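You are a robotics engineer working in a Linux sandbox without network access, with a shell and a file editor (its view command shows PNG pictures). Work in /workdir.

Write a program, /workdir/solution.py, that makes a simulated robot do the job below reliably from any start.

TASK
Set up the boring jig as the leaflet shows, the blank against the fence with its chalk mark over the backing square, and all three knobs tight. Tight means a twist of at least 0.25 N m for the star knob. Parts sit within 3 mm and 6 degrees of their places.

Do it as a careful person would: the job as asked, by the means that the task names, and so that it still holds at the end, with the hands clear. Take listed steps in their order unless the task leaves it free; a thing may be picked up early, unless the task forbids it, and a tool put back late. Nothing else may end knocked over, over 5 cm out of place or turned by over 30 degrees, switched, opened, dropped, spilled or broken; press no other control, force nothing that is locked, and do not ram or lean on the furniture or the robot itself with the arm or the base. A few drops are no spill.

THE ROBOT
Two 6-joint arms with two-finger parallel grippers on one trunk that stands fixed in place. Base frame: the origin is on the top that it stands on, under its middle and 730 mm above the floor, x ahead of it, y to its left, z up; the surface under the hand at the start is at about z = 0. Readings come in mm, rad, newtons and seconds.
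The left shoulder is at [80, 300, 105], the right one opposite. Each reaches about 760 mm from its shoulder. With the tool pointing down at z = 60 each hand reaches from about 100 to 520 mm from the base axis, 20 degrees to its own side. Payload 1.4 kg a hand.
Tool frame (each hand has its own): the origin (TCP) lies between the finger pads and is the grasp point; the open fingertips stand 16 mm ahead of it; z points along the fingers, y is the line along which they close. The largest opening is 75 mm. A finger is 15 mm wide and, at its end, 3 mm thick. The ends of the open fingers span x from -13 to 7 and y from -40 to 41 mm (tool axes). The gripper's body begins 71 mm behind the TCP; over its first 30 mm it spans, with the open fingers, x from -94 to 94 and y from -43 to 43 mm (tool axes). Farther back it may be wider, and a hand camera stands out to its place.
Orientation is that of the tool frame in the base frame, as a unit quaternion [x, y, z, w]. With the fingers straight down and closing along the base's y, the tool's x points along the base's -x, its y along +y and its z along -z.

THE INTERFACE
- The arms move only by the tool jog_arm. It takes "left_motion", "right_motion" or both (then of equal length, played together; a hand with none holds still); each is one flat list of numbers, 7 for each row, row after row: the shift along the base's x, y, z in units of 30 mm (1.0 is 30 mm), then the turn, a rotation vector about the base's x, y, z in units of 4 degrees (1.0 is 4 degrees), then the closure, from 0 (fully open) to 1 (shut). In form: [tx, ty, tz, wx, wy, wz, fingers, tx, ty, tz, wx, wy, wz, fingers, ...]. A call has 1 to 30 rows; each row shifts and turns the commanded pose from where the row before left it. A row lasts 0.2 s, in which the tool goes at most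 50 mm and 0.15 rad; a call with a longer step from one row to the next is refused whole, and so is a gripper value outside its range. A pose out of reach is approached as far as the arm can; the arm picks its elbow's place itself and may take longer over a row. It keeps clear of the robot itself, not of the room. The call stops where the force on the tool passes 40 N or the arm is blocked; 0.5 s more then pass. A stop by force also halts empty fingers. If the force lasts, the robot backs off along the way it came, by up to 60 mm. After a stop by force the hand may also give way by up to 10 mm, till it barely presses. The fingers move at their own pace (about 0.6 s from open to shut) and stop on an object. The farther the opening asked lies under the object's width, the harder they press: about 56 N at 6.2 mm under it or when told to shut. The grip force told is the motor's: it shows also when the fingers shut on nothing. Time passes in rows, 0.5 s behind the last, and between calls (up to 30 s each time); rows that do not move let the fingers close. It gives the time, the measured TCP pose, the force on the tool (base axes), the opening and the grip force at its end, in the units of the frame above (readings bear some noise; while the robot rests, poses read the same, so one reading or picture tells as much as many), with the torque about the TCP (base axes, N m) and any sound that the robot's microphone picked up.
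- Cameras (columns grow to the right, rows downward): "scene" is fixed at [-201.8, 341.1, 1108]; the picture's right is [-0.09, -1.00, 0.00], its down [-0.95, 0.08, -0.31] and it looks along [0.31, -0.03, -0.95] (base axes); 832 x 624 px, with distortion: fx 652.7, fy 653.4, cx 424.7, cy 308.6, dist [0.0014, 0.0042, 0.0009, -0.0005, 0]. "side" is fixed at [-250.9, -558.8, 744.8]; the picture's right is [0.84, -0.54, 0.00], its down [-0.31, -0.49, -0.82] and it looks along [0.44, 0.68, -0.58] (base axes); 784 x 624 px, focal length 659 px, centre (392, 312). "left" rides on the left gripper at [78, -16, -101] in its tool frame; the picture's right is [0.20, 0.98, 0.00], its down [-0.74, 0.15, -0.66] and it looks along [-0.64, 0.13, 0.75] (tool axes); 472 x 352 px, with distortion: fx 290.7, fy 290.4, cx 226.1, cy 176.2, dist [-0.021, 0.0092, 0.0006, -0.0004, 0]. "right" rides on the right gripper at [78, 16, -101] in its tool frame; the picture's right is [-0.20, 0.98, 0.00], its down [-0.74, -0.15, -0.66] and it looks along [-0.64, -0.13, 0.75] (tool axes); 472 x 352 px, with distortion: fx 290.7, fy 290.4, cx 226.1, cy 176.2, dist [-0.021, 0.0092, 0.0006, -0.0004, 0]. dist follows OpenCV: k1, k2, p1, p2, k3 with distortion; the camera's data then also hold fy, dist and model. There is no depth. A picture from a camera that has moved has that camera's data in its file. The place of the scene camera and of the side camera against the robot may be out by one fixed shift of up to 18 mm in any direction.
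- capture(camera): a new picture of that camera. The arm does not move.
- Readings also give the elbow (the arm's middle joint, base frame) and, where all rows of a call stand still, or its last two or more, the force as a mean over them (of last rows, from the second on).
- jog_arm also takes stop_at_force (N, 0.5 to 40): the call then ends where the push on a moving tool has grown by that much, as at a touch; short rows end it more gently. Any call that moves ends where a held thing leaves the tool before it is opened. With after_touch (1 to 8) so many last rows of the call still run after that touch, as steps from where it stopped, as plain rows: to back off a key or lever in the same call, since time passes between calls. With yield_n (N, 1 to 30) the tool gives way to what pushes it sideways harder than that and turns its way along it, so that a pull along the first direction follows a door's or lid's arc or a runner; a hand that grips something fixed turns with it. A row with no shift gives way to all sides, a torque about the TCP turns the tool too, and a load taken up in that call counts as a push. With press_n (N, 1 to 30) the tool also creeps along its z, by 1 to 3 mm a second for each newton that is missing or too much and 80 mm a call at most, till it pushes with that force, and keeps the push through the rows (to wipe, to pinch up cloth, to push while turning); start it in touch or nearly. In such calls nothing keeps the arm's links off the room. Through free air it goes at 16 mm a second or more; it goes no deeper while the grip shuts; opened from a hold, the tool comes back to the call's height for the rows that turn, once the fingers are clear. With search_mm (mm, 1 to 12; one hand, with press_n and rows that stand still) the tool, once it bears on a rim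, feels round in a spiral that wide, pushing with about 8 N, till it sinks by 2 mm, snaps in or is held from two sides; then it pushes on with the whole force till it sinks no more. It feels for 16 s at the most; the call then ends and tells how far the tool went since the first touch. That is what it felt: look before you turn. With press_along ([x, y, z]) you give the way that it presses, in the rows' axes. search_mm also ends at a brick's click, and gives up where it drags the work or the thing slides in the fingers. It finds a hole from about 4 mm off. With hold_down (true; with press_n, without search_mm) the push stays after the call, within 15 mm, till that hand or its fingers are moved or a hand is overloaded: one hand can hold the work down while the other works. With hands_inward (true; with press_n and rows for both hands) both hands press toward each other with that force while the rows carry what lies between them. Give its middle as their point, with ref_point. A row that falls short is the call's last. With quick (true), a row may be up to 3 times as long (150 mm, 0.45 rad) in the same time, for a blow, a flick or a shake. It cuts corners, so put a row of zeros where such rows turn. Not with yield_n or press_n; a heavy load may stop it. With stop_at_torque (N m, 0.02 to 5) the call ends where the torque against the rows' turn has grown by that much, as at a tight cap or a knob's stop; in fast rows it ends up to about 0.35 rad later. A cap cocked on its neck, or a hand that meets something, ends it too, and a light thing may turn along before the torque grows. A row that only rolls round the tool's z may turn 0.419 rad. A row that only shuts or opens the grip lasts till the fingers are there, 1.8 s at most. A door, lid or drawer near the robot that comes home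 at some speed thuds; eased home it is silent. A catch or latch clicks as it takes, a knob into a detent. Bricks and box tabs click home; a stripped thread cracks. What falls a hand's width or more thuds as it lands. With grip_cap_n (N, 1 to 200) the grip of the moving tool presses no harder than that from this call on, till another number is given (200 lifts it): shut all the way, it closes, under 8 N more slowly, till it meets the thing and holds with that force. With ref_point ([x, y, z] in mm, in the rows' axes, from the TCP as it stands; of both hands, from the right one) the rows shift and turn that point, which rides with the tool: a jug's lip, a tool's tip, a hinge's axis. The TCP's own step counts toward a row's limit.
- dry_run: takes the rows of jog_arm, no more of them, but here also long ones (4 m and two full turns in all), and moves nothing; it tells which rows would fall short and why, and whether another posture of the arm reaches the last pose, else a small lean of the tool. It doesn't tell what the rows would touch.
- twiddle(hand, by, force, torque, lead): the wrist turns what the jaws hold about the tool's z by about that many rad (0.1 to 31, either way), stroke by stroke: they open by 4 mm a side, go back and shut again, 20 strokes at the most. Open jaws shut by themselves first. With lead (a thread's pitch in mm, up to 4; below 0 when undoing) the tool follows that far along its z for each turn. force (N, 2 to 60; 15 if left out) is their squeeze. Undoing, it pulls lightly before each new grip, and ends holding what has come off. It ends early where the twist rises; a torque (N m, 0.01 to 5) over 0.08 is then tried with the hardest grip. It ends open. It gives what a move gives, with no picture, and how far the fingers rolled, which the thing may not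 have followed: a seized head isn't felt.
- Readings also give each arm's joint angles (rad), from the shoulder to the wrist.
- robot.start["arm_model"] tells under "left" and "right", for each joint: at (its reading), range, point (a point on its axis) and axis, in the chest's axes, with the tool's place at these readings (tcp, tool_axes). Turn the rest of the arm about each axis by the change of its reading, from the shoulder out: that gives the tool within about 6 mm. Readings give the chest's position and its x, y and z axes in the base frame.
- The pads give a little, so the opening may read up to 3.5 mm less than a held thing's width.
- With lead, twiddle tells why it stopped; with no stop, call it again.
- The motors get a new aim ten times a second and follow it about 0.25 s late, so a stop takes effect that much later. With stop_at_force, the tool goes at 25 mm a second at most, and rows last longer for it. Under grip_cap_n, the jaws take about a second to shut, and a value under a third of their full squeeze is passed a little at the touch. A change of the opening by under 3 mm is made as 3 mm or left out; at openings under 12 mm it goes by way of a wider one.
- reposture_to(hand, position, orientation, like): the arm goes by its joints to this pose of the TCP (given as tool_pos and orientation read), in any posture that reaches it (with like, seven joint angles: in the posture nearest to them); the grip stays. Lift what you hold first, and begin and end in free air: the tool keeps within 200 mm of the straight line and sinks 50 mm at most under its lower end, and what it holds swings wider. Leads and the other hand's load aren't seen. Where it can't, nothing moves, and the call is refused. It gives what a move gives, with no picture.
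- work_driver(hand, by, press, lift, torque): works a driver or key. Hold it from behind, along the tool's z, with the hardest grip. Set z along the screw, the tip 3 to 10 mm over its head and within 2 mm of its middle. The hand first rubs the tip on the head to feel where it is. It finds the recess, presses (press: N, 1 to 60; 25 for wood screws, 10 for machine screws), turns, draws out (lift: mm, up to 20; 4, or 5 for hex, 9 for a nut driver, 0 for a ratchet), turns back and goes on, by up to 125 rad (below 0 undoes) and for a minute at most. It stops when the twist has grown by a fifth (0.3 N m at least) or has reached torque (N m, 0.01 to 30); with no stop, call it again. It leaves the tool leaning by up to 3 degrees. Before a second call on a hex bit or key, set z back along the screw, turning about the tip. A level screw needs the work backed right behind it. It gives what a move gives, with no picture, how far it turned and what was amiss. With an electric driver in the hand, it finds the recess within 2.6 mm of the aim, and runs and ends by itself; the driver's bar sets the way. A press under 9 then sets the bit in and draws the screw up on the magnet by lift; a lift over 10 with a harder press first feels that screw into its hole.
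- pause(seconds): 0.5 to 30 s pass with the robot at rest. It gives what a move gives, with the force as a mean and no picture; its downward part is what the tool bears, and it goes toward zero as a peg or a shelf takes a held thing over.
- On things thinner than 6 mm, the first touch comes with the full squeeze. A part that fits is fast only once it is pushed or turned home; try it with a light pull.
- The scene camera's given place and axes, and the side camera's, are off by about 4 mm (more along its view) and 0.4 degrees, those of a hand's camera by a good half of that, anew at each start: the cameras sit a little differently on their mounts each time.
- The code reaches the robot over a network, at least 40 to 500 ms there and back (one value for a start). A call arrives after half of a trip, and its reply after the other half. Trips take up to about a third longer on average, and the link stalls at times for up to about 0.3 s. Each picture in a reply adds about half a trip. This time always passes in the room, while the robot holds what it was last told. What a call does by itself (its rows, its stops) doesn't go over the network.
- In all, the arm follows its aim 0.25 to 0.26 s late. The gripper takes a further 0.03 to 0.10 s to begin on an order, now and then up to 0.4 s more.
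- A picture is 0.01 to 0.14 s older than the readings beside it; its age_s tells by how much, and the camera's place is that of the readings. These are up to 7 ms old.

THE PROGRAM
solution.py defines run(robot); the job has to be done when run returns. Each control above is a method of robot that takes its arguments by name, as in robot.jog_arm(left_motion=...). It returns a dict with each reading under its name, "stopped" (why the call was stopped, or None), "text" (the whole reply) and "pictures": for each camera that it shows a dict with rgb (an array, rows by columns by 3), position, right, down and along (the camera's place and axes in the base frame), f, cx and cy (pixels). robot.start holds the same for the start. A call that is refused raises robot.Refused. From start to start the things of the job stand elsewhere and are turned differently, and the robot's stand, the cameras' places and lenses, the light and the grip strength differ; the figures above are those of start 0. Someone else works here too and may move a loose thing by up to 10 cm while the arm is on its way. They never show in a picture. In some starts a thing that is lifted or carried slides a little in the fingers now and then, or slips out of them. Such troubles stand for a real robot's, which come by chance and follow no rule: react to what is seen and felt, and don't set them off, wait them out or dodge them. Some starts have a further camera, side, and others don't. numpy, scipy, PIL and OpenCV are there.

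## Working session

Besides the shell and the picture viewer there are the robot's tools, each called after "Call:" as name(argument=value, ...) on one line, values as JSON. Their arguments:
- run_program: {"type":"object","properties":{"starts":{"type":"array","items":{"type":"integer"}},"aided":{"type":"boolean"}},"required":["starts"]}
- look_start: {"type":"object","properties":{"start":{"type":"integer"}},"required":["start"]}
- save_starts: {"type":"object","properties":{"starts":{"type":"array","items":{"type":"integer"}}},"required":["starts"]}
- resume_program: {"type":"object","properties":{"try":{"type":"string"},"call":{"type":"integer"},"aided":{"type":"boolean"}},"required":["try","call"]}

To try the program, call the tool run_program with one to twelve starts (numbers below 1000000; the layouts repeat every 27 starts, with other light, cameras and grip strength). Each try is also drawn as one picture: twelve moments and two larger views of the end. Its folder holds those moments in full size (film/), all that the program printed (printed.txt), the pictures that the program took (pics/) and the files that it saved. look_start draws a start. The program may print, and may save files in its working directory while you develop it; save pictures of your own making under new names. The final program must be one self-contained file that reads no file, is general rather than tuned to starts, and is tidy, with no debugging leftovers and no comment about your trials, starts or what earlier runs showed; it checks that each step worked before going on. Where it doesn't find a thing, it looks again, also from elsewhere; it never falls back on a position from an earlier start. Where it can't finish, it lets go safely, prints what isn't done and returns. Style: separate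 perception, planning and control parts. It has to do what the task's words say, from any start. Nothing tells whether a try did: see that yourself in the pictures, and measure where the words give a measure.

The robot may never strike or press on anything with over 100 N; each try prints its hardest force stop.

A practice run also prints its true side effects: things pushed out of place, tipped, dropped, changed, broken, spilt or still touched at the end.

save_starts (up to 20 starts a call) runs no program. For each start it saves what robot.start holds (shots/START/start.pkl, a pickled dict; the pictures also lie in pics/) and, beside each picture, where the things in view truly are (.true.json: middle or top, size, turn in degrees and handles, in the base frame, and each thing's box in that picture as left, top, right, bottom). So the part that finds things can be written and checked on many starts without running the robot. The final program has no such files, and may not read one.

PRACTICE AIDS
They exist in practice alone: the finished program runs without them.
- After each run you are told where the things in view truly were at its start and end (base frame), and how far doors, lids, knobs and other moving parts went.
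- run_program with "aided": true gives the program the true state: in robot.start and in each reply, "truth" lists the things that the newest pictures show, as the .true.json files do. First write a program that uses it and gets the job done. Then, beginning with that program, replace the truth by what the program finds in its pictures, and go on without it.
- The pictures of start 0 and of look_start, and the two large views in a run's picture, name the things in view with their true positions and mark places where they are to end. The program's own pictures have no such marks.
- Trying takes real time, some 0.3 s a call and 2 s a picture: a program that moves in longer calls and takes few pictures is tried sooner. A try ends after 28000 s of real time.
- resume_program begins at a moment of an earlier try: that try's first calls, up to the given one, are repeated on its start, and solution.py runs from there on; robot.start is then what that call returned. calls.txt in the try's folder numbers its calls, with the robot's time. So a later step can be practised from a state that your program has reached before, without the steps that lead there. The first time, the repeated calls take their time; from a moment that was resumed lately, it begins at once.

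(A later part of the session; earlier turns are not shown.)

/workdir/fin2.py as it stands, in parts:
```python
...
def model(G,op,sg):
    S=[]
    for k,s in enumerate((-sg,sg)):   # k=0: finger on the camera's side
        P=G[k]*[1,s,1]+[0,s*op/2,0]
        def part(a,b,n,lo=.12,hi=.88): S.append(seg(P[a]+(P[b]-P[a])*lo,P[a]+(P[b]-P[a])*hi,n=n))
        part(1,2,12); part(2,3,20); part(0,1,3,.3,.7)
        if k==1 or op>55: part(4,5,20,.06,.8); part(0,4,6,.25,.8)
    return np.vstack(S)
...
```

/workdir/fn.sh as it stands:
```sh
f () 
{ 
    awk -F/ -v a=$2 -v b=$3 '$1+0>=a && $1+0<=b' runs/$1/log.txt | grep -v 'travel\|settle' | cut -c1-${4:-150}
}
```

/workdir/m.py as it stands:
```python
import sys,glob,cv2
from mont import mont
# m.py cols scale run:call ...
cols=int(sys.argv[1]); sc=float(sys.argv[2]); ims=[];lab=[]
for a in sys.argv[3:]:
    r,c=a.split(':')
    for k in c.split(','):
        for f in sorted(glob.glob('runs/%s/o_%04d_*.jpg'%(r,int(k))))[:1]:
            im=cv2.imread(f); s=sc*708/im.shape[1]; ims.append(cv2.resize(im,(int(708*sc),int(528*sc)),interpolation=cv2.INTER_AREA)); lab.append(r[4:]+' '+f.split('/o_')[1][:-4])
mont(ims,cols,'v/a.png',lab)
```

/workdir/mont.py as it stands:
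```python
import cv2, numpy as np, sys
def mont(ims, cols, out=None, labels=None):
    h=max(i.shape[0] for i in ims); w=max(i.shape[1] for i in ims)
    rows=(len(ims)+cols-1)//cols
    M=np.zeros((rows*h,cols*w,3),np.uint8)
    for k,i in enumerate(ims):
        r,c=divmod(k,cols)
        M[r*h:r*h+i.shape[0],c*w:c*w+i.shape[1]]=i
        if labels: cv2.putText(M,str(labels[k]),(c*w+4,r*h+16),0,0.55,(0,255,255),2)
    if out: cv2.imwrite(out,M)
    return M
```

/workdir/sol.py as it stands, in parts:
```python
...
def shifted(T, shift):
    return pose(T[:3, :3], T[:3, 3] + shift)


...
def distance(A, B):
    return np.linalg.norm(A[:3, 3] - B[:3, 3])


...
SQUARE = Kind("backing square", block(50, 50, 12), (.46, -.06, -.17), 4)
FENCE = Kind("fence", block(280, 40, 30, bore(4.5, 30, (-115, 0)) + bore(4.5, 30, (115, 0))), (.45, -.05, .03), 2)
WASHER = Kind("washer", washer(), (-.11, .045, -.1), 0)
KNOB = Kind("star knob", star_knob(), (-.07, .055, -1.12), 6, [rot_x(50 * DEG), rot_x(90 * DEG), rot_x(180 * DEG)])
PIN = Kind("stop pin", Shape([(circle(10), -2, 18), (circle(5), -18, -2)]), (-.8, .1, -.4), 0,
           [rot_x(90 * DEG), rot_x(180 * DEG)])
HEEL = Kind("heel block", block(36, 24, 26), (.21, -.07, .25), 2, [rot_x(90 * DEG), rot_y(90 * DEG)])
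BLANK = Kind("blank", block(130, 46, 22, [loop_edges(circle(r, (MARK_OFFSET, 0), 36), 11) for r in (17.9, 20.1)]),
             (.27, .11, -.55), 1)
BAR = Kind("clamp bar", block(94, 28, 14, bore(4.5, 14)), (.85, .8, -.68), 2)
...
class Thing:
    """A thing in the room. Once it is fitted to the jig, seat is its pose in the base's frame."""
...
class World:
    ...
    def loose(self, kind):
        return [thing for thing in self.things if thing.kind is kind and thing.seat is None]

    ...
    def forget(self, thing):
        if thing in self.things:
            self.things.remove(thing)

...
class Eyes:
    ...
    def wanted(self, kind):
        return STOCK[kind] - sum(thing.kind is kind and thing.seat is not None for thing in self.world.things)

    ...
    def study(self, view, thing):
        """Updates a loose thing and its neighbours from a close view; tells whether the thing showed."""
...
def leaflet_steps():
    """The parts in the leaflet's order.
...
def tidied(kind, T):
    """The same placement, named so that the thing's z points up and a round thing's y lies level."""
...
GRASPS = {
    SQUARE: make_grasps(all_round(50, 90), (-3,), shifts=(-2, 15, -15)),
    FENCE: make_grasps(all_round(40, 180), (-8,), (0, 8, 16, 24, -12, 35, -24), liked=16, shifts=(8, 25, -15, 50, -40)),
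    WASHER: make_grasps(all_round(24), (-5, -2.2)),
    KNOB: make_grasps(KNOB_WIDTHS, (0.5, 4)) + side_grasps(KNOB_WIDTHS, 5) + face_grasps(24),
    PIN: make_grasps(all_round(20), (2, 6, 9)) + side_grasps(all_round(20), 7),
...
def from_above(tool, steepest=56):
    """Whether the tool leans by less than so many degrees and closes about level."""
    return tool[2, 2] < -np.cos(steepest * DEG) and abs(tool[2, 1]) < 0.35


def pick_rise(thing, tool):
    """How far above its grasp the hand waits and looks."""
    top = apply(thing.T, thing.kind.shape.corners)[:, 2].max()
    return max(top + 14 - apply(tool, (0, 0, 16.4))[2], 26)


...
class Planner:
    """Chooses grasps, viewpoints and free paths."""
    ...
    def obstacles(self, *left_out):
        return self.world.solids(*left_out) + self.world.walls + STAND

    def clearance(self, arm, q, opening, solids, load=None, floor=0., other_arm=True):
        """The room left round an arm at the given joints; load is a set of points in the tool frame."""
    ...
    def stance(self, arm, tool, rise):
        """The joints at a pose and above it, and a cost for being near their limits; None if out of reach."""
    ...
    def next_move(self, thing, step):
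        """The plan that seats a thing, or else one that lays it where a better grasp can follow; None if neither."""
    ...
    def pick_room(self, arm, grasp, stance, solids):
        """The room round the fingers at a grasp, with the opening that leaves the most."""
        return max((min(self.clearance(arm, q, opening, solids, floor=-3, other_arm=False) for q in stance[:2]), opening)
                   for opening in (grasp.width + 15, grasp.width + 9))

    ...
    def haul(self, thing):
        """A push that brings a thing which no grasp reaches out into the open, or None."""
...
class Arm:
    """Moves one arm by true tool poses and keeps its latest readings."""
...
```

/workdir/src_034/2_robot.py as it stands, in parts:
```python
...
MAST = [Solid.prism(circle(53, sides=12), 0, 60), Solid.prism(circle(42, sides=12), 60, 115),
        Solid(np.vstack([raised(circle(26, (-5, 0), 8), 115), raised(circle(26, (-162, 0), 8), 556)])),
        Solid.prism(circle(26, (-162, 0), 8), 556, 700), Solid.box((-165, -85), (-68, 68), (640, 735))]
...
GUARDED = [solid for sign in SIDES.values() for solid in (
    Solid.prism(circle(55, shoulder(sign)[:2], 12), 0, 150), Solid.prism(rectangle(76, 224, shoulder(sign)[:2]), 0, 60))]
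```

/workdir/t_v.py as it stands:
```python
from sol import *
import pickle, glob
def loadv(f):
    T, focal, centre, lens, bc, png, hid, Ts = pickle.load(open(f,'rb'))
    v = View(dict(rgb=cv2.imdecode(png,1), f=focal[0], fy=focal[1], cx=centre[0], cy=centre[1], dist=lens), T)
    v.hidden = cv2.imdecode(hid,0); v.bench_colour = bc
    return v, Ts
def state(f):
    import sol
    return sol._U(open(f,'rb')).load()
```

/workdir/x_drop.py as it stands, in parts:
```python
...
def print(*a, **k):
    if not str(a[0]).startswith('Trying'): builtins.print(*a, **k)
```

```bash
cd /workdir; . fn.sh; f 033_start2 76 118 170; ls runs/033_start2 | head -50 | tr '\n' ' '
```

```text
76/182     creep [ 0.07 -0.26 -0.4 ] [-1.  -0.7 -1. ]
77/183     gripped 39.8 40 53.6
79/187 DROP fence 6 7 [328.3  348.93 101.61]
81/189 FREE HAND 39.8 Trouble('a move was refused (row 1 steps farther than a row can; nothing moved)')
82/191     pull [-2.85 -0.54  1.82] [-6.3  0.1 -5.1] -0.05 39.8
84/193    stopped: stopped in row 2 (left hand): the force on the tool changed by as much as was asked; the commanded pose now lies on the row's line, as far along as the
88/198 TROUBLE a move was refused (row 1 steps farther than a row can; nothing moved)
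90/201   examine fence [0.17 0.15 0.46 0.13 0.12 0.43] [-1.14 -0.95 -0.48 -0.   -0.    0.84]
90/201   slid 0.21 0.22 0.36 0.03 [  -3.64 -129.05   -0.56]
90/201   examine fence [0.31 0.3  0.4  0.17 0.15 0.46] [ 19.84  -1.79 -51.33   0.29  -0.94   1.45]
90/201   slid 0.33 0.37 0.35 0.39 [ 19.7   12.78 -52.57]
92/207   examine fence [0.28 0.19 0.55 0.02 0.15 0.06] [ -6.09  50.05 -50.62   0.34  -0.95   5.96]
92/207   slid 0.28 0.18 0.61 0.5 [ -2.8   11.69 -51.03]
92/207   examine fence [0.25 0.17 0.56 0.24 0.19 0.51] [ -1.03   1.77 -50.16   0.34  -0.94   5.77]
92/207   slid 0.49 0.29 0.65 0.06 [   1.93 -125.86  -49.15]
92/207 TROUBLE the fence is not where it was
94/212   search ['fence']
95/212   search []
97/220   examine fence [0.15 0.16 0.36 0.15 0.16 0.35] [-1.31 -7.83  0.57 -0.03  0.    0.76]
97/220   slid 0.28 0.31 0.34 0.67 [ -7.43 115.61   1.8 ]
97/220   examine fence [0.15 0.16 0.36 0.15 0.19 0.31] [-1.31 -7.83  0.57 -0.03  0.    0.76]
97/220   slid 0.28 0.31 0.34 0.67 [ -7.43 115.61   1.8 ]
99/225   examine fence [0.15 0.15 0.37 0.09 0.11 0.3 ] [21.54 51.37 -0.3  -0.02  0.    3.2 ]
99/225   slid 0.17 0.19 0.34 0.23 [ 30.32 -33.91  -1.78]
99/225   examine fence [0.17 0.18 0.36 0.12 0.15 0.3 ] [21.3  61.41 -1.52 -0.01 -0.01  3.51]
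99/225   slid 0.18 0.2 0.34 0.24 [ 30.6  -32.96  -2.78]
99/225 TROUBLE the fence is not where it was
101/231   search ['fence']
102/231   search ['fence']
104/240   search ['fence']
105/240   search []
107/247   examine fence [0.21 0.22 0.37 0.17 0.18 0.36] [-2.23 -6.7   0.79 -0.   -0.04 -0.69]
107/247   slid 0.36 0.37 0.37 0.87 [-2.75 -7.38  1.48]
107/247   examine fence [0.26 0.3  0.34 0.21 0.22 0.37] [-5.1  81.72  0.62  0.    0.04 -0.82]
107/247   slid 0.36 0.38 0.37 0.87 [-2.7  -7.2   1.26]
109/253   examine fence [0.12 0.12 0.39 0.11 0.12 0.35] [20.93 49.71  1.49  0.   -0.02  2.4 ]
109/253   slid 0.28 0.31 0.35 0.08 [ 28.08 -79.06   1.69]
109/253   examine fence [0.14 0.14 0.39 0.11 0.12 0.35] [20.17 58.6   1.55  0.   -0.02  2.46]
109/253   slid 0.15 0.16 0.36 0.23 [ 28.44 -35.29   1.79]
109/253 TROUBLE the fence is not where it was
111/258   search ['fence']
112/258   search []
114/266   examine fence [0.16 0.17 0.35 0.11 0.12 0.36] [-1.17 -8.28  0.6  -0.03 -0.01  0.79]
114/266   slid 0.27 0.31 0.34 0.68 [ -7.52 115.12   2.15]
114/266   examine fence [0.16 0.17 0.35 0.15 0.19 0.31] [-1.17 -8.28  0.6  -0.03 -0.01  0.79]
114/266   slid 0.27 0.31 0.34 0.68 [ -7.52 115.12   2.15]
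116/272   examine fence [0.13 0.13 0.37 0.07 0.09 0.29] [20.66 51.28  0.4  -0.01  0.01  3.62]
116/272   slid 0.14 0.17 0.32 0.12 [ 33.63 -68.38  -1.32]
116/272   examine fence [0.16 0.17 0.36 0.12 0.16 0.3 ] [21.19 62.36 -1.96 -0.02 -0.    3.39]
116/272   slid 0.17 0.2 0.33 0.25 [ 30.47 -32.33  -3.41]
116/272 TROUBLE the fence is not where it was
116/272 FAILED fence the fence is not where it was
calibration_left.pkl calls.txt film film.png log.txt o_0025_study.jpg o_0031_study.jpg o_0045_study.jpg o_0048_study.jpg o_0055_sight.jpg o_0060_sight.jpg o_0069_check.jpg o_0071_study.jpg o_0073_study.jpg o_0090_study.jpg o_0092_study.jpg o_0094_search.jpg o_0095_search.jpg o_0097_study.jpg o_0099_study.jpg o_0101_search.jpg o_0102_search.jpg o_0104_search.jpg o_0105_search.jpg o_0107_study.jpg o_0109_study.jpg o_0111_search.jpg o_0112_search.jpg o_0114_study.jpg o_0116_study.jpg pics printed.txt solution.py state_0023.pkl state_0054.pkl state_0069.pkl v_0025_study.pkl v_0031_study.pkl v_0045_study.pkl v_0048_study.pkl v_0055_sight.pkl v_0060_sight.pkl v_0069_check.pkl v_0071_study.pkl v_0073_study.pkl v_0090_study.pkl v_0092_study.pkl v_0094_search.pkl v_0095_search.pkl v_0097_study.pkl 
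```

```bash
cd /workdir; python3 m.py 3 0.62 033_start2:90,92,97,99,95 033_start3:97,101 033_start22:44,46
```

```text
(no output)
```

View /workdir/v/a.png

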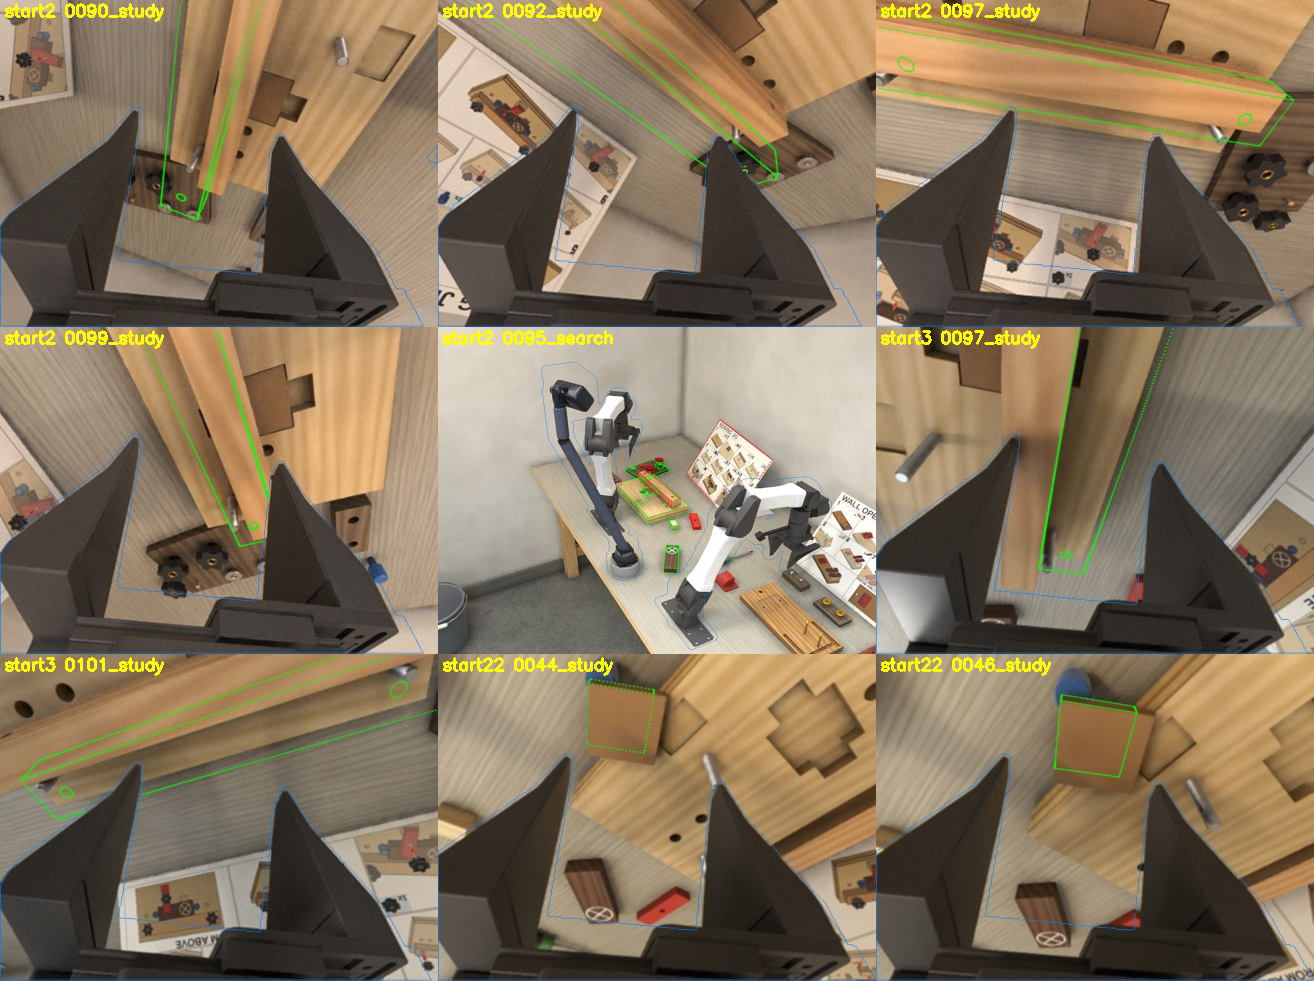

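```bash
cd /workdir; . fn.sh; f 033_start22 36 50 170; ls runs/033_start12 | grep "^o_" | awk -F_ '$2+0>=120 && $2+0<=275' | tr '\n' ' '; echo; ls runs/033_start12 | grep "^o_" | awk -F_ '$2+0>=990' | tr '\n' ' '; echo;  ls runs/033_start14 | grep "^o_" | awk -F_ '$2+0>=140 && $2+0<=200' | tr '\n' ' '; echo; ls runs/033_start4 | grep "^o_" | awk -F_ '$2+0>=110 && $2+0<=180' | tr '\n' ' '
```

```text
36/109 DROP backing square 11 22 [180.91  92.77 106.1 ]
38/112 FREE HAND 0.0 Trouble('the backing square has slipped')
42/117 TROUBLE the backing square has slipped
44/122   examine backing square [0.91 0.53 0.8  0.13 0.14 0.34] [-16.79 -17.68 -38.97  -0.84   1.66  -7.04]
44/122   examine stop pin [0.86 0.5  0.72 0.59 0.5  0.46] [ 1.79  0.56 -0.03 -0.06 -0.05 -0.  ]
44/122 TROUBLE no grasp reaches the backing square
46/127   examine backing square [1.   0.59 0.82 0.41 0.3  0.53] [ 4.54  0.44  0.05  0.05  0.01 -0.01]
46/127   examine stop pin [0.77 0.45 0.74 0.59 0.46 0.49] [ 1.37 -0.34 -0.12 -0.06 -0.05 -0.  ]
46/127 TROUBLE no grasp reaches the backing square
48/131   examine backing square [1.01 0.59 0.82 0.59 0.4  0.57] [-0.05 -0.23  0.03 -0.    0.01 -0.01]
48/131   examine stop pin [0.83 0.48 0.74 0.57 0.44 0.49] [ 1.92 -0.31 -0.08 -0.03 -0.06 -0.  ]
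48/131 TROUBLE no grasp reaches the backing square
50/136   examine backing square [1.04 0.61 0.82 0.6  0.4  0.58] [-0.87  0.42 -0.02  0.    0.   -0.05]
50/136   examine stop pin [0.8  0.47 0.75 0.65 0.51 0.49] [ 1.68  0.01 -0.06 -0.03 -0.08 -0.  ]
50/136 TROUBLE no grasp reaches the backing square
50/136 FAILED backing square no grasp reaches the backing square
50/136 STEP fence
o_0128_study.jpg o_0130_study.jpg o_0137_sight.jpg o_0142_sight.jpg o_0151_check.jpg o_0153_check.jpg o_0155_check.jpg o_0157_study.jpg o_0159_study.jpg o_0161_study.jpg o_0163_study.jpg o_0165_search.jpg o_0166_search.jpg o_0168_search.jpg o_0169_search.jpg o_0171_search.jpg o_0173_search.jpg o_0175_search.jpg o_0177_search.jpg o_0201_search.jpg o_0203_search.jpg o_0206_search.jpg o_0208_search.jpg o_0210_search.jpg o_0212_search.jpg o_0215_search.jpg o_0217_search.jpg o_0220_search.jpg o_0224_search.jpg o_0227_search.jpg o_0229_search.jpg o_0231_search.jpg o_0233_search.jpg o_0235_search.jpg o_0238_search.jpg o_0240_search.jpg o_0242_search.jpg o_0244_search.jpg o_0246_study.jpg o_0248_study.jpg o_0250_study.jpg o_0258_sight.jpg o_0263_sight.jpg o_0269_check.jpg o_0271_search.jpg o_0272_search.jpg o_0274_search.jpg o_0275_search.jpg 
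o_1000_study.jpg o_1002_study.jpg o_1005_search.jpg o_1007_study.jpg o_1009_study.jpg o_1011_study.jpg o_1013_study.jpg o_1015_study.jpg o_1017_search.jpg o_1019_study.jpg o_1021_study.jpg o_1023_study.jpg o_1027_study.jpg o_1031_study.jpg o_1052_study.jpg o_1054_study.jpg o_1062_sight.jpg o_1067_sight.jpg o_1075_check.jpg o_1077_study.jpg o_1081_study.jpg o_1098_study.jpg o_1100_study.jpg o_1102_study.jpg o_1104_study.jpg 
o_0144_check.jpg o_0146_study.jpg o_0149_study.jpg o_0163_study.jpg o_0165_study.jpg o_0173_sight.jpg o_0178_sight.jpg o_0185_check.jpg o_0187_study.jpg o_0189_study.jpg o_0191_search.jpg o_0192_search.jpg o_0195_search.jpg o_0196_search.jpg o_0199_search.jpg 
o_0122_check.jpg o_0124_study.jpg o_0126_study.jpg o_0140_study.jpg o_0142_study.jpg o_0152_sight.jpg o_0158_sight.jpg o_0166_check.jpg o_0168_study.jpg o_0170_study.jpg o_0172_search.jpg o_0173_search.jpg o_0176_search.jpg o_0177_search.jpg o_0179_search.jpg 
```

```bash
cd /workdir; python3 m.py 4 0.5 033_start12:128,151,153,155,157,161,1000,1002,1007,1011 033_start14:163,189 033_start4:122,140,166,168
```

```text
(no output)
```

View /workdir/v/a.png

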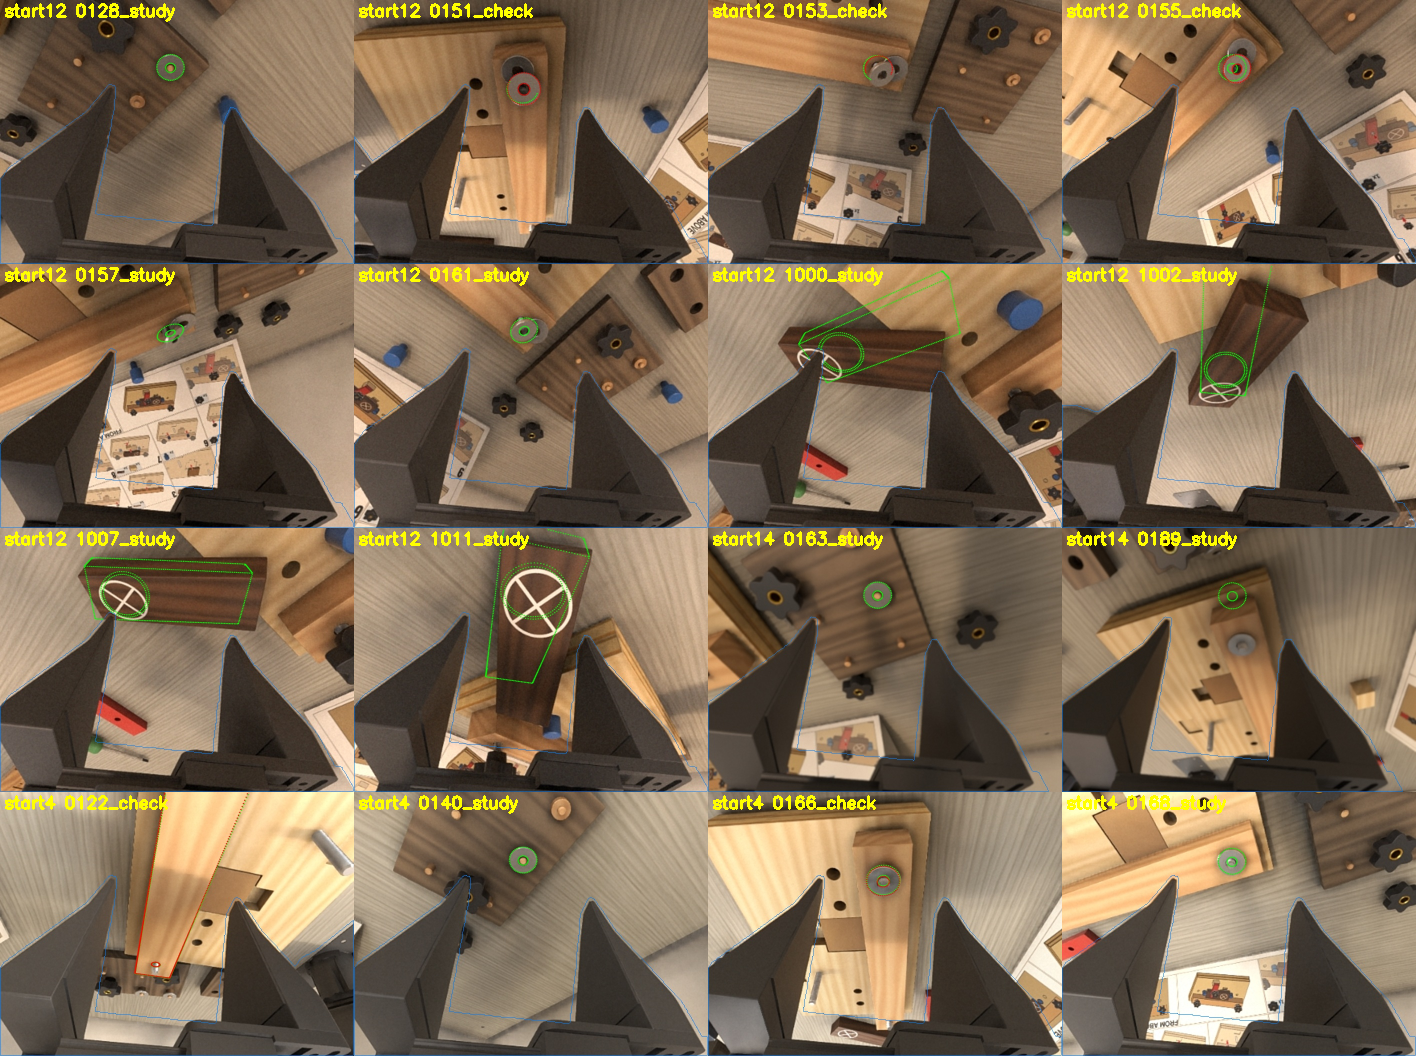

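```bash
cd /workdir; cat t_h2.py; python3 - <<'E'
import glob,re
for r,lo,hi in (('12',1098,1098),('14',595,598),('15',795,795),('22',355,387),('22',455,459),('22',635,635),('24',360,389),('24',868,868),('4',604,606),('4',993,995),('9',205,223),('8',212,216),('8',300,315),('9',600,621),('24',666,674),('24',826,862)):
    print(r,[f.split('o_')[-1][:-4] for f in sorted(glob.glob('runs/033_start%s/o_*study.jpg'%r)) if lo<=int(f.split('o_')[-1][:4])<=hi])
E
```

```text
from t_v import *
import time
Arm.may_reach=lambda s,a,q,o: Planner([s],None).clearance(s,q,o,GUARDED+MAST,floor=-100,other_arm=False)>-3
d=state('runs/030_start205/state_0448.pkl'); h=d['hands']; w=h.world; e=h.eyes; pl=h.planner; plan=d['plan']; a=plan.arm
print(pl.still_fits(plan,a.held),pl.still_fits(plan,nudged(a.held,np.r_[0,-18.3*DEG,0,-2.3,0,-5.56])),pl.still_fits(plan,nudged(a.held,np.r_[0,10*DEG,0,0,0,3])))
v,Ts=loadv('runs/030_start205/v_0457_study.pkl'); th=Thing(HEEL,Ts[0]); w.things.append(th); a.load=None
print(e.study(v,th),th.T.round(2))
st=leaflet_steps()[8]
for T in (th.T,pose(rot_z(.3)@rot_x(np.pi/2),(200,-150,12)),pose(rot_z(1.3)@rot_y(np.pi/2),(200,-150,18)),pose(rot_z(2.3)@rot_x(np.pi/2),(300,250,12))):
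    th.T=T
    for k in range(4):
        t0=time.time(); p=pl.next_move(th,st)
        print(p and (p.arm.side,p.grasp.pitch,p.grasp.width,round(p.cost,1),p.step is st,p.step.seat[2,2].round(2)),round(time.time()-t0,1))
        if not p or p.step is st: break
        th.T=w.base.T@p.step.seat
    print()
12 ['1098_study']
14 ['0595_study']
15 ['0795_study']
22 ['0355_study', '0357_study', '0359_study', '0361_study', '0363_study', '0365_study', '0367_study', '0385_study', '0387_study']
22 []
22 ['0635_study']
24 ['0362_study', '0364_study', '0376_study', '0378_study', '0389_study']
24 ['0868_study']
4 ['0606_study']
4 ['0995_study']
9 ['0207_study', '0211_study', '0223_study']
8 ['0212_study', '0214_study', '0216_study']
8 ['0300_study', '0302_study', '0306_study', '0310_study', '0313_study', '0315_study']
9 ['0602_study', '0604_study', '0606_study', '0608_study', '0612_study', '0614_study', '0617_study', '0619_study', '0621_study']
24 ['0668_study', '0670_study', '0672_study', '0674_study']
24 ['0828_study', '0830_study', '0835_study', '0837_study', '0840_study', '0852_study', '0854_study', '0856_study', '0858_study', '0862_study']
```

```bash
cd /workdir; python3 m.py 4 0.5 033_start12:1098 033_start14:595 033_start15:795 033_start22:355,357,367,635 033_start24:362,389,868 033_start4:606,995 033_start9:207,223 033_start8:212,214; cp v/a.png v/b.png; python3 m.py 4 0.5 033_start8:300,302,306,315 033_start9:602,604,608,617 033_start24:668,670,672,828,835,852,858,862
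```

```text
(no output)
```

View /workdir/v/b.png

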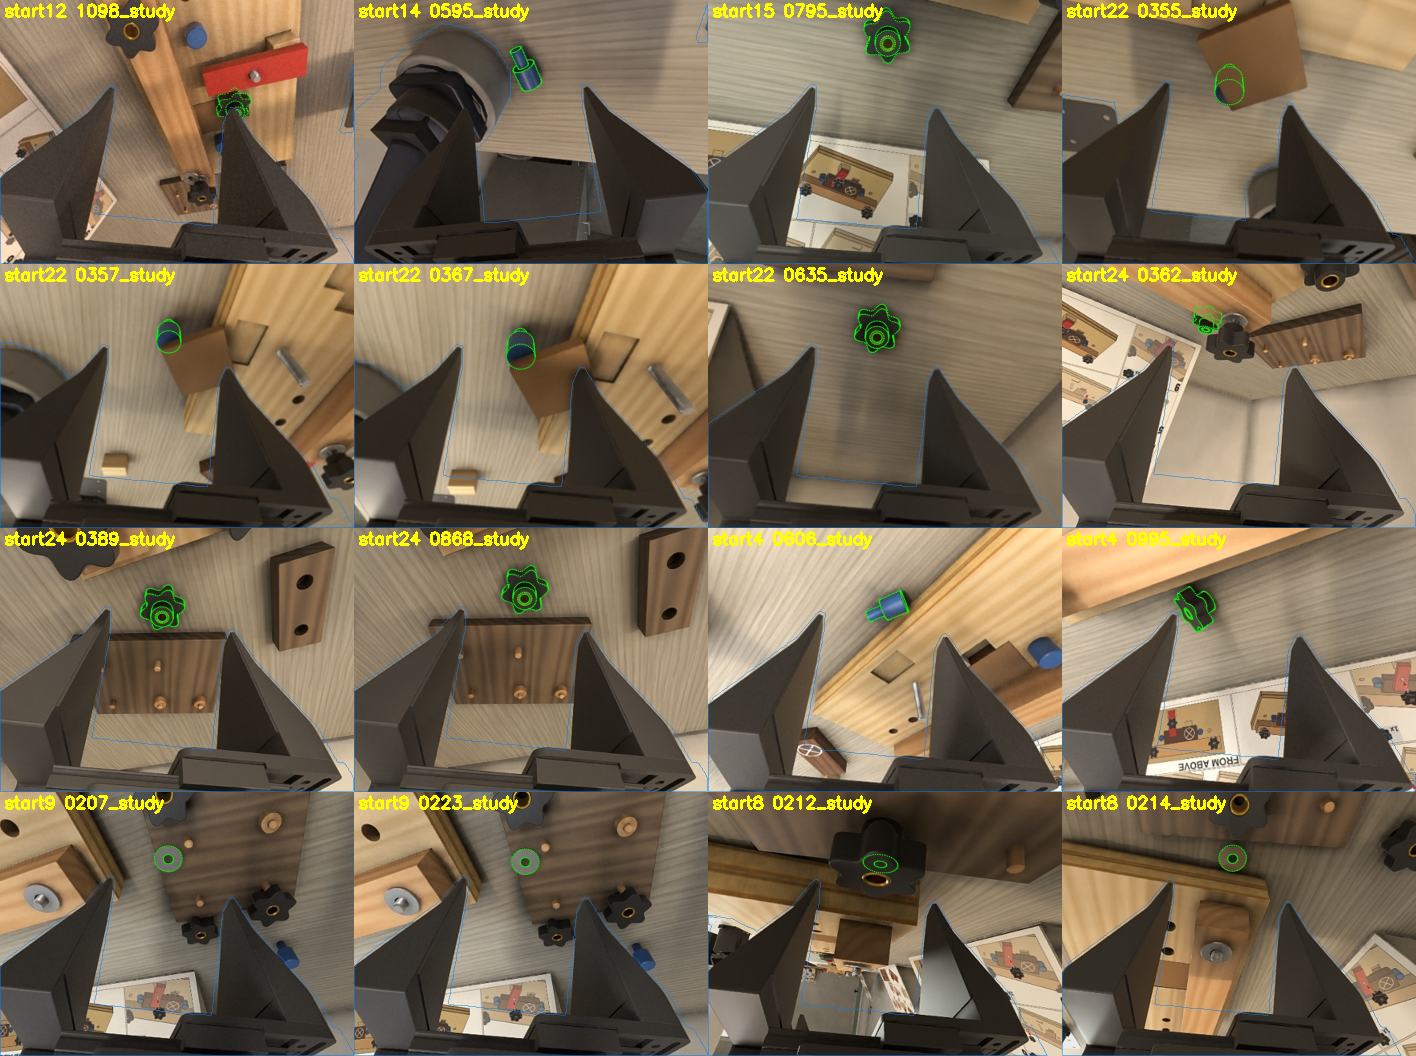

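View /workdir/v/a.png

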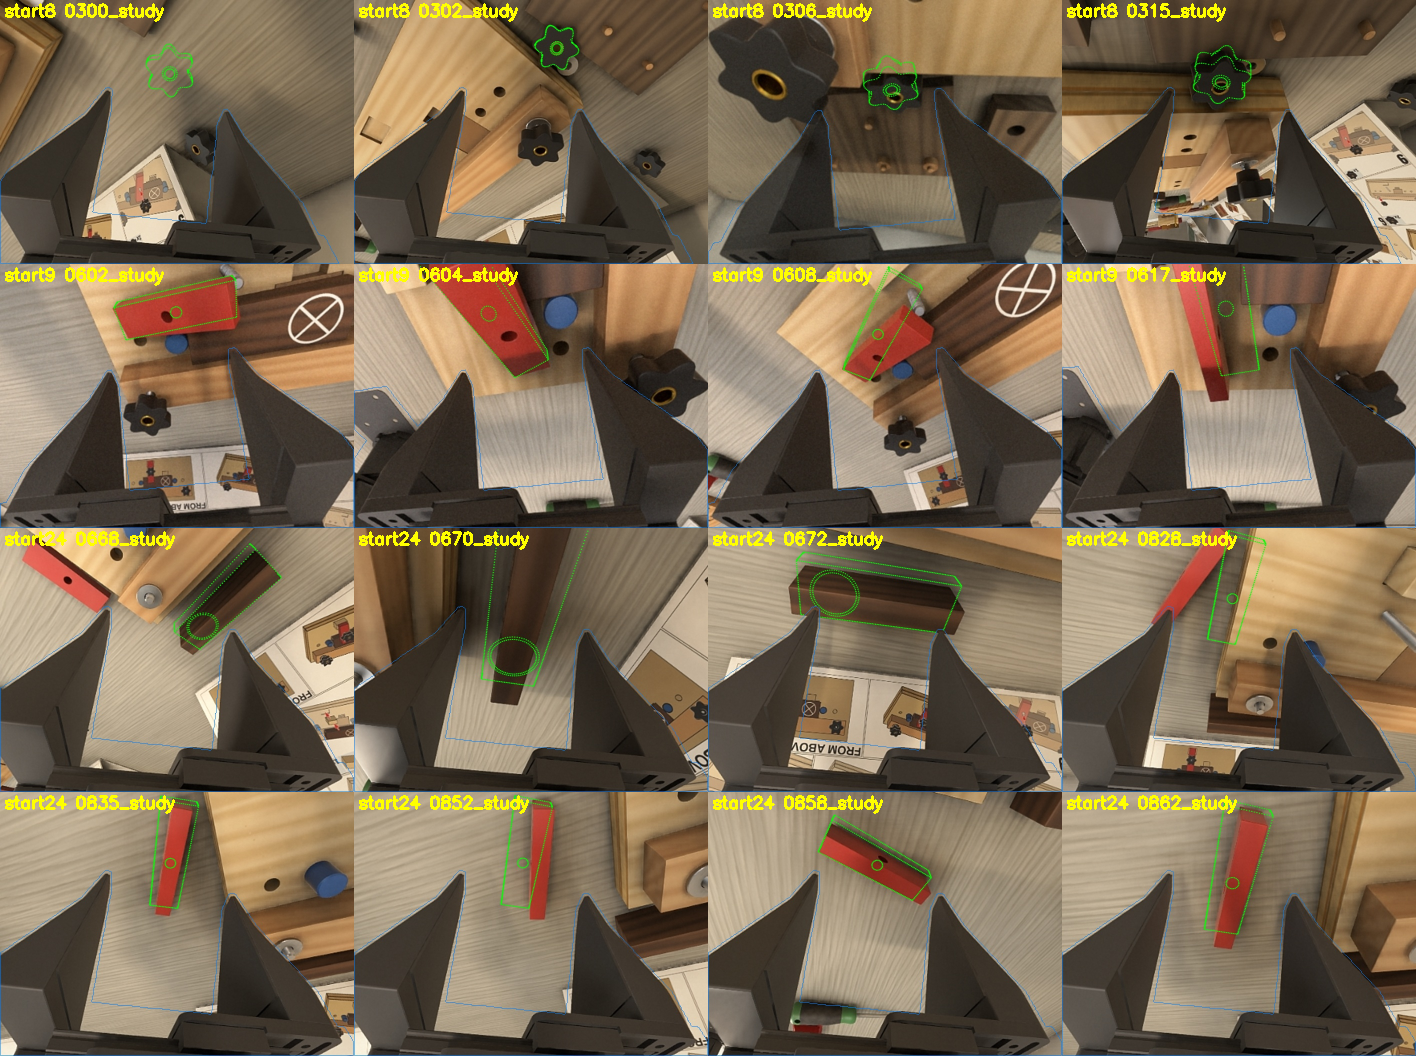

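```bash
cd /workdir; python3 build.py offline; cat > t_ng.py <<'E'
from t_v import *
import time,sys
Arm.may_reach=lambda s,a,q,o: Planner([s],None).clearance(s,q,o,GUARDED+MAST,floor=-100,other_arm=False)>-3
def case(start,call,kind,run='033'):
    r='runs/%s_start%d/'%(run,start)
    fs=[f for f in sorted(glob.glob(r+'state_*.pkl')) if int(f[-8:-4])<=call]
    d=state(fs[-1]); h=d['hands']; w=h.world
    for a in h.arms: a.load=None
    v,Ts=loadv(glob.glob(r+'v_%04d_*.pkl'%call)[0])
    for t in w.things:
        for k in (FENCE,BAR,BLANK,KNOB,PIN,HEEL,WASHER,SQUARE): pass
    old=sorted(w.loose(kind),key=lambda t:distance(t.T,Ts[0]))
    if old and len(old)>=h.eyes.wanted(kind): w.forget(old[0])
    th=Thing(kind,tidied(kind,Ts[0])); w.things.append(th); h.planner.shunned=[]
    return h,th,v,leaflet_steps()[d['done']]
def chain(h,th,st):
    pl,w=h.planner,h.world
    for k in range(5):
        t0=time.time(); p=pl.next_move(th,st) or pl.haul(th)
        if isinstance(p,Push): print('   push',p.arm.side,p.shift,round(time.time()-t0,1)); th.T=shifted(th.T,p.shift); continue
        print('  ',p and (p.arm.side,p.grasp.pitch,p.grasp.width,round(p.cost,1),p.step is st,p.step.seat[2,2].round(2),p.stop[2,2].round(2),(w.base.T@p.stop)[:3,3].round()),round(time.time()-t0,1))
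        if not p or p.step is st: return bool(p)
        th.T=w.base.T@p.step.seat
CASES=[(15,795,KNOB),(22,635,KNOB),(24,389,KNOB),(24,868,KNOB),(4,995,KNOB),(12,1098,KNOB),(4,606,PIN),(14,595,PIN),(9,223,WASHER)]
if __name__=='__main__':
  for i,(s,c,k) in enumerate(CASES):
    if len(sys.argv)>1 and str(i) not in sys.argv[1:]: continue
    h,th,v,st=case(s,c,k)
    print(s,c,k.name,st.name,th.T[:3,3],th.T[:3,2],'base',h.world.base.T[:2,3],[a.model.calibrated for a in h.arms])
    chain(h,th,st)
E
python3 t_ng.py; sed -n 1,108p src/2_robot.py | grep -n -A12 "PALM\b\|def finger_solids" | head -70
```

```text
2870 lines
15 795 star knob clamp star knob [403.85 260.09  10.86] [ 0.01  0.01 -1.  ] base [277.32 199.43] [True, True]
   None 1.2
22 635 star knob clamp star knob [457.56 466.22   8.78] [ 0.03  0.01 -1.  ] base [277.94 149.51] [True, True]
   None 0.8
24 389 star knob right star knob [326.7  554.12  11.26] [ 0.01  0.02 -1.  ] base [276.81 349.65] [True, False]
   None 1.0
24 868 star knob clamp star knob [326.66 553.81  11.38] [ 0.01  0.03 -1.  ] base [277.01 349.81] [True, True]
   None 1.2
4 995 star knob clamp star knob [400.77 104.13  13.59] [-0.02 -0.76  0.65] base [279.46 146.84] [True, True]
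   None 2.5
12 1098 star knob clamp star knob [263.68 265.63  48.69] [-0.01  0.   -1.  ] base [277.3  249.09] [True, True]
   None 1.1
4 606 stop pin right stop pin [173.55 141.78   9.88] [0.38 0.92 0.  ] base [278.49 146.33] [True, True]
   None 5.0
14 595 stop pin right stop pin [ 10.07 -71.86   9.66] [-0.98 -0.2  -0.  ] base [225.46  -0.79] [True, True]
   push right [68.65 13.69  0.  ] 5.8
   ('right', 270, 20, np.float64(5.0), False, np.float64(0.0), np.float64(0.0), array([ 177., -104.,   48.])) 17.4
   ('right', 45, 20, np.float64(5.7), True, np.float64(1.0), np.float64(1.0), array([235., -82.,  40.])) 0.6
9 223 washer right washer [351.77 151.87  16.4 ] [ 0. -0.  1.] base [275.36 -48.78] [True, True]
   ('right', 24, 24, np.float64(5.7), True, np.float64(1.0), np.float64(1.0), array([ 328., -164.,   73.])) 2.3
65:PALM = Solid.box((-94, 9), (-62, 62), (-101, -66))
66:PALM_POINTS = PALM.surface(20)
67-
68-
69:def finger_solids(opening):
70-    return [piece.moved(pose(at=(0, side * opening / 2, 0))) for side in (1, -1) for piece in FINGER_PIECES[side]]
71-
72-
73-def finger_points(opening):
74-    points = FINGER_POINTS + (0, opening / 2, 0)
75-    return np.vstack([points, points * (1, -1, 1)])
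76-
77-
78-def balls(a, b, radius):
79-    count = int(np.linalg.norm(np.subtract(b, a)) / (0.7 * radius)) + 2
80-    return np.c_[np.linspace(a, b, count), np.full(count, radius)]
81-
```

```bash
cd /workdir; sed -n 1,66p src/2_robot.py; cat > t_ng2.py <<'E'
from t_ng import *
h,th,v,st=case(22,635,KNOB); pl=h.planner; w=h.world
near=pl.obstacles()
import collections
res=collections.defaultdict(list)
for arm in pl.arms:
  for g in GRASPS[KNOB]:
    tool=th.T@g.T
    if not from_above(tool): continue
    pick=pl.stance(arm,tool,pick_rise(th,tool))
    if pick: res[arm.side,g.pitch].append(round(pl.pick_room(arm,g,pick,near)[0],1))
for k in sorted(res): print(k,res[k])
E
python3 t_ng2.py
```

```text
# ======================================================================================
# Models: the robot
# ======================================================================================

SIDES = {"left": 1, "right": -1}
JOINT_LOW = np.array([-2.583, -1.535, 0.035, -1.535, 0.035, -2.059])
JOINT_HIGH = np.array([3.019, 2.059, 3.054, 1.535, 3.106, 2.059])
UPPER_ARM, FOREARM, WRIST, FLANGE = 264, np.array([-60, 0, 245]), 74, np.array([44, 0, 166.3])
FULL_OPENING = 75.0
TOOL_DOWN = np.diag([-1., 1., -1.])


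def shoulder(sign):
    return np.array([60., 300. * sign, 105.])


def link_frames(q, sign):
    """The frames of an arm's six links and, last, of its tool."""
    steps = (pose(rot_z(-sign * q[0]), shoulder(sign)), pose(rot_y(q[1]), (20, 0, 0)),
             pose(rot_y(q[2]), (0, 0, UPPER_ARM)), pose(rot_y(q[3]), FOREARM),
             pose(rot_x(-sign * (q[4] - np.pi / 2)), (0, 0, WRIST)), pose(rot_z(-sign * q[5])),
             pose(at=FLANGE))
    return list(itertools.accumulate(steps, np.matmul))


def position_slopes(q, sign):
    """How the tool's position changes with each joint angle, as a 3 x 6 matrix."""
    at = link_frames(q, sign)[6][:3, 3]
    return np.array([(link_frames(q + 1e-5 * step, sign)[6][:3, 3] - at) / 1e-5 for step in np.eye(6)]).T


def solve_joints(T, sign):
    """The joint angles that put the tool at T with the elbow up, or None."""
    R = T[:3, :3]
    wrist = T[:3, 3] - R @ FLANGE - shoulder(sign)
    swing = np.arctan2(wrist[1], wrist[0])
    local = rot_z(-swing) @ R
    pitch = np.arctan2(local[0, 2], local[2, 2]) % (2 * np.pi)
    lean = -np.arcsin(np.clip(local[1, 2], -1, 1))
    rest = rot_x(-lean) @ rot_y(-pitch) @ local
    out = np.hypot(wrist[0], wrist[1]) - 20 - WRIST * np.sin(pitch)
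    height = wrist[2] - WRIST * np.cos(pitch)
    forearm = np.hypot(FOREARM[0], FOREARM[2])
    cosine = (out ** 2 + height ** 2 - UPPER_ARM ** 2 - forearm ** 2) / (2 * UPPER_ARM * forearm)
    if abs(cosine) >= 1:
        return None
    bend = np.arccos(cosine)
    lift = np.arctan2(out, height) - np.arctan2(forearm * np.sin(bend), UPPER_ARM + forearm * cosine)
    elbow = bend + np.arctan2(-FOREARM[0], FOREARM[2])
    roll = np.arctan2(rest[1, 0], rest[0, 0])
    return np.array([-sign * swing, lift, elbow, pitch - lift - elbow, np.pi / 2 - sign * lean, -sign * roll])


def joint_room(q):
    """How far the joints are from their nearest limit."""
    return -1. if q is None else min((q - JOINT_LOW).min(), (JOINT_HIGH - q).min())


FINGER_SECTIONS = [[(x, y, z) for x in (7, back) for y in (0, thickness)]
                   for z, back, thickness in ((16.4, -5.6, 2.7), (-11.2, -28.5, 7.5), (-50.7, -63, 24), (-72, -85, 24))]
FINGER_PIECES = {
    side: [Solid(np.array(a + b) * (1, side, 1)) for a, b in zip(FINGER_SECTIONS, FINGER_SECTIONS[1:])]
    for side in (1, -1)}
FINGER_POINTS = np.vstack([piece.surface(step) for piece, step in zip(FINGER_PIECES[1], (4, 7, 12))])
PALM = Solid.box((-94, 9), (-62, 62), (-101, -66))
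PALM_POINTS = PALM.surface(20)
('left', 135) [np.float64(-13.8), np.float64(-12.7), np.float64(-47.6), np.float64(-38.8)]
('left', 150) [np.float64(-5.6), np.float64(-3.3), np.float64(-35.3), np.float64(-21.9)]
('left', 165) [np.float64(-1.2), np.float64(-1.3), np.float64(-1.3), np.float64(-1.3), np.float64(-1.4)]
('left', 180) [np.float64(-0.4), np.float64(-0.4), np.float64(-0.3), np.float64(-0.0), np.float64(-0.0), np.float64(-0.3), np.float64(-0.4), np.float64(-0.4)]
('left', 195) [np.float64(-5.0), np.float64(-2.3), np.float64(-2.1), np.float64(-1.8), np.float64(-1.9), np.float64(-2.2), np.float64(-2.2)]
('left', 210) [np.float64(-16.3), np.float64(-3.7), np.float64(-3.3), np.float64(-3.1), np.float64(-3.1), np.float64(-3.4), np.float64(-3.5)]
('left', 225) [np.float64(-6.2), np.float64(-23.1), np.float64(-3.9), np.float64(-15.1), np.float64(-15.2), np.float64(-4.0), np.float64(-4.1)]
```

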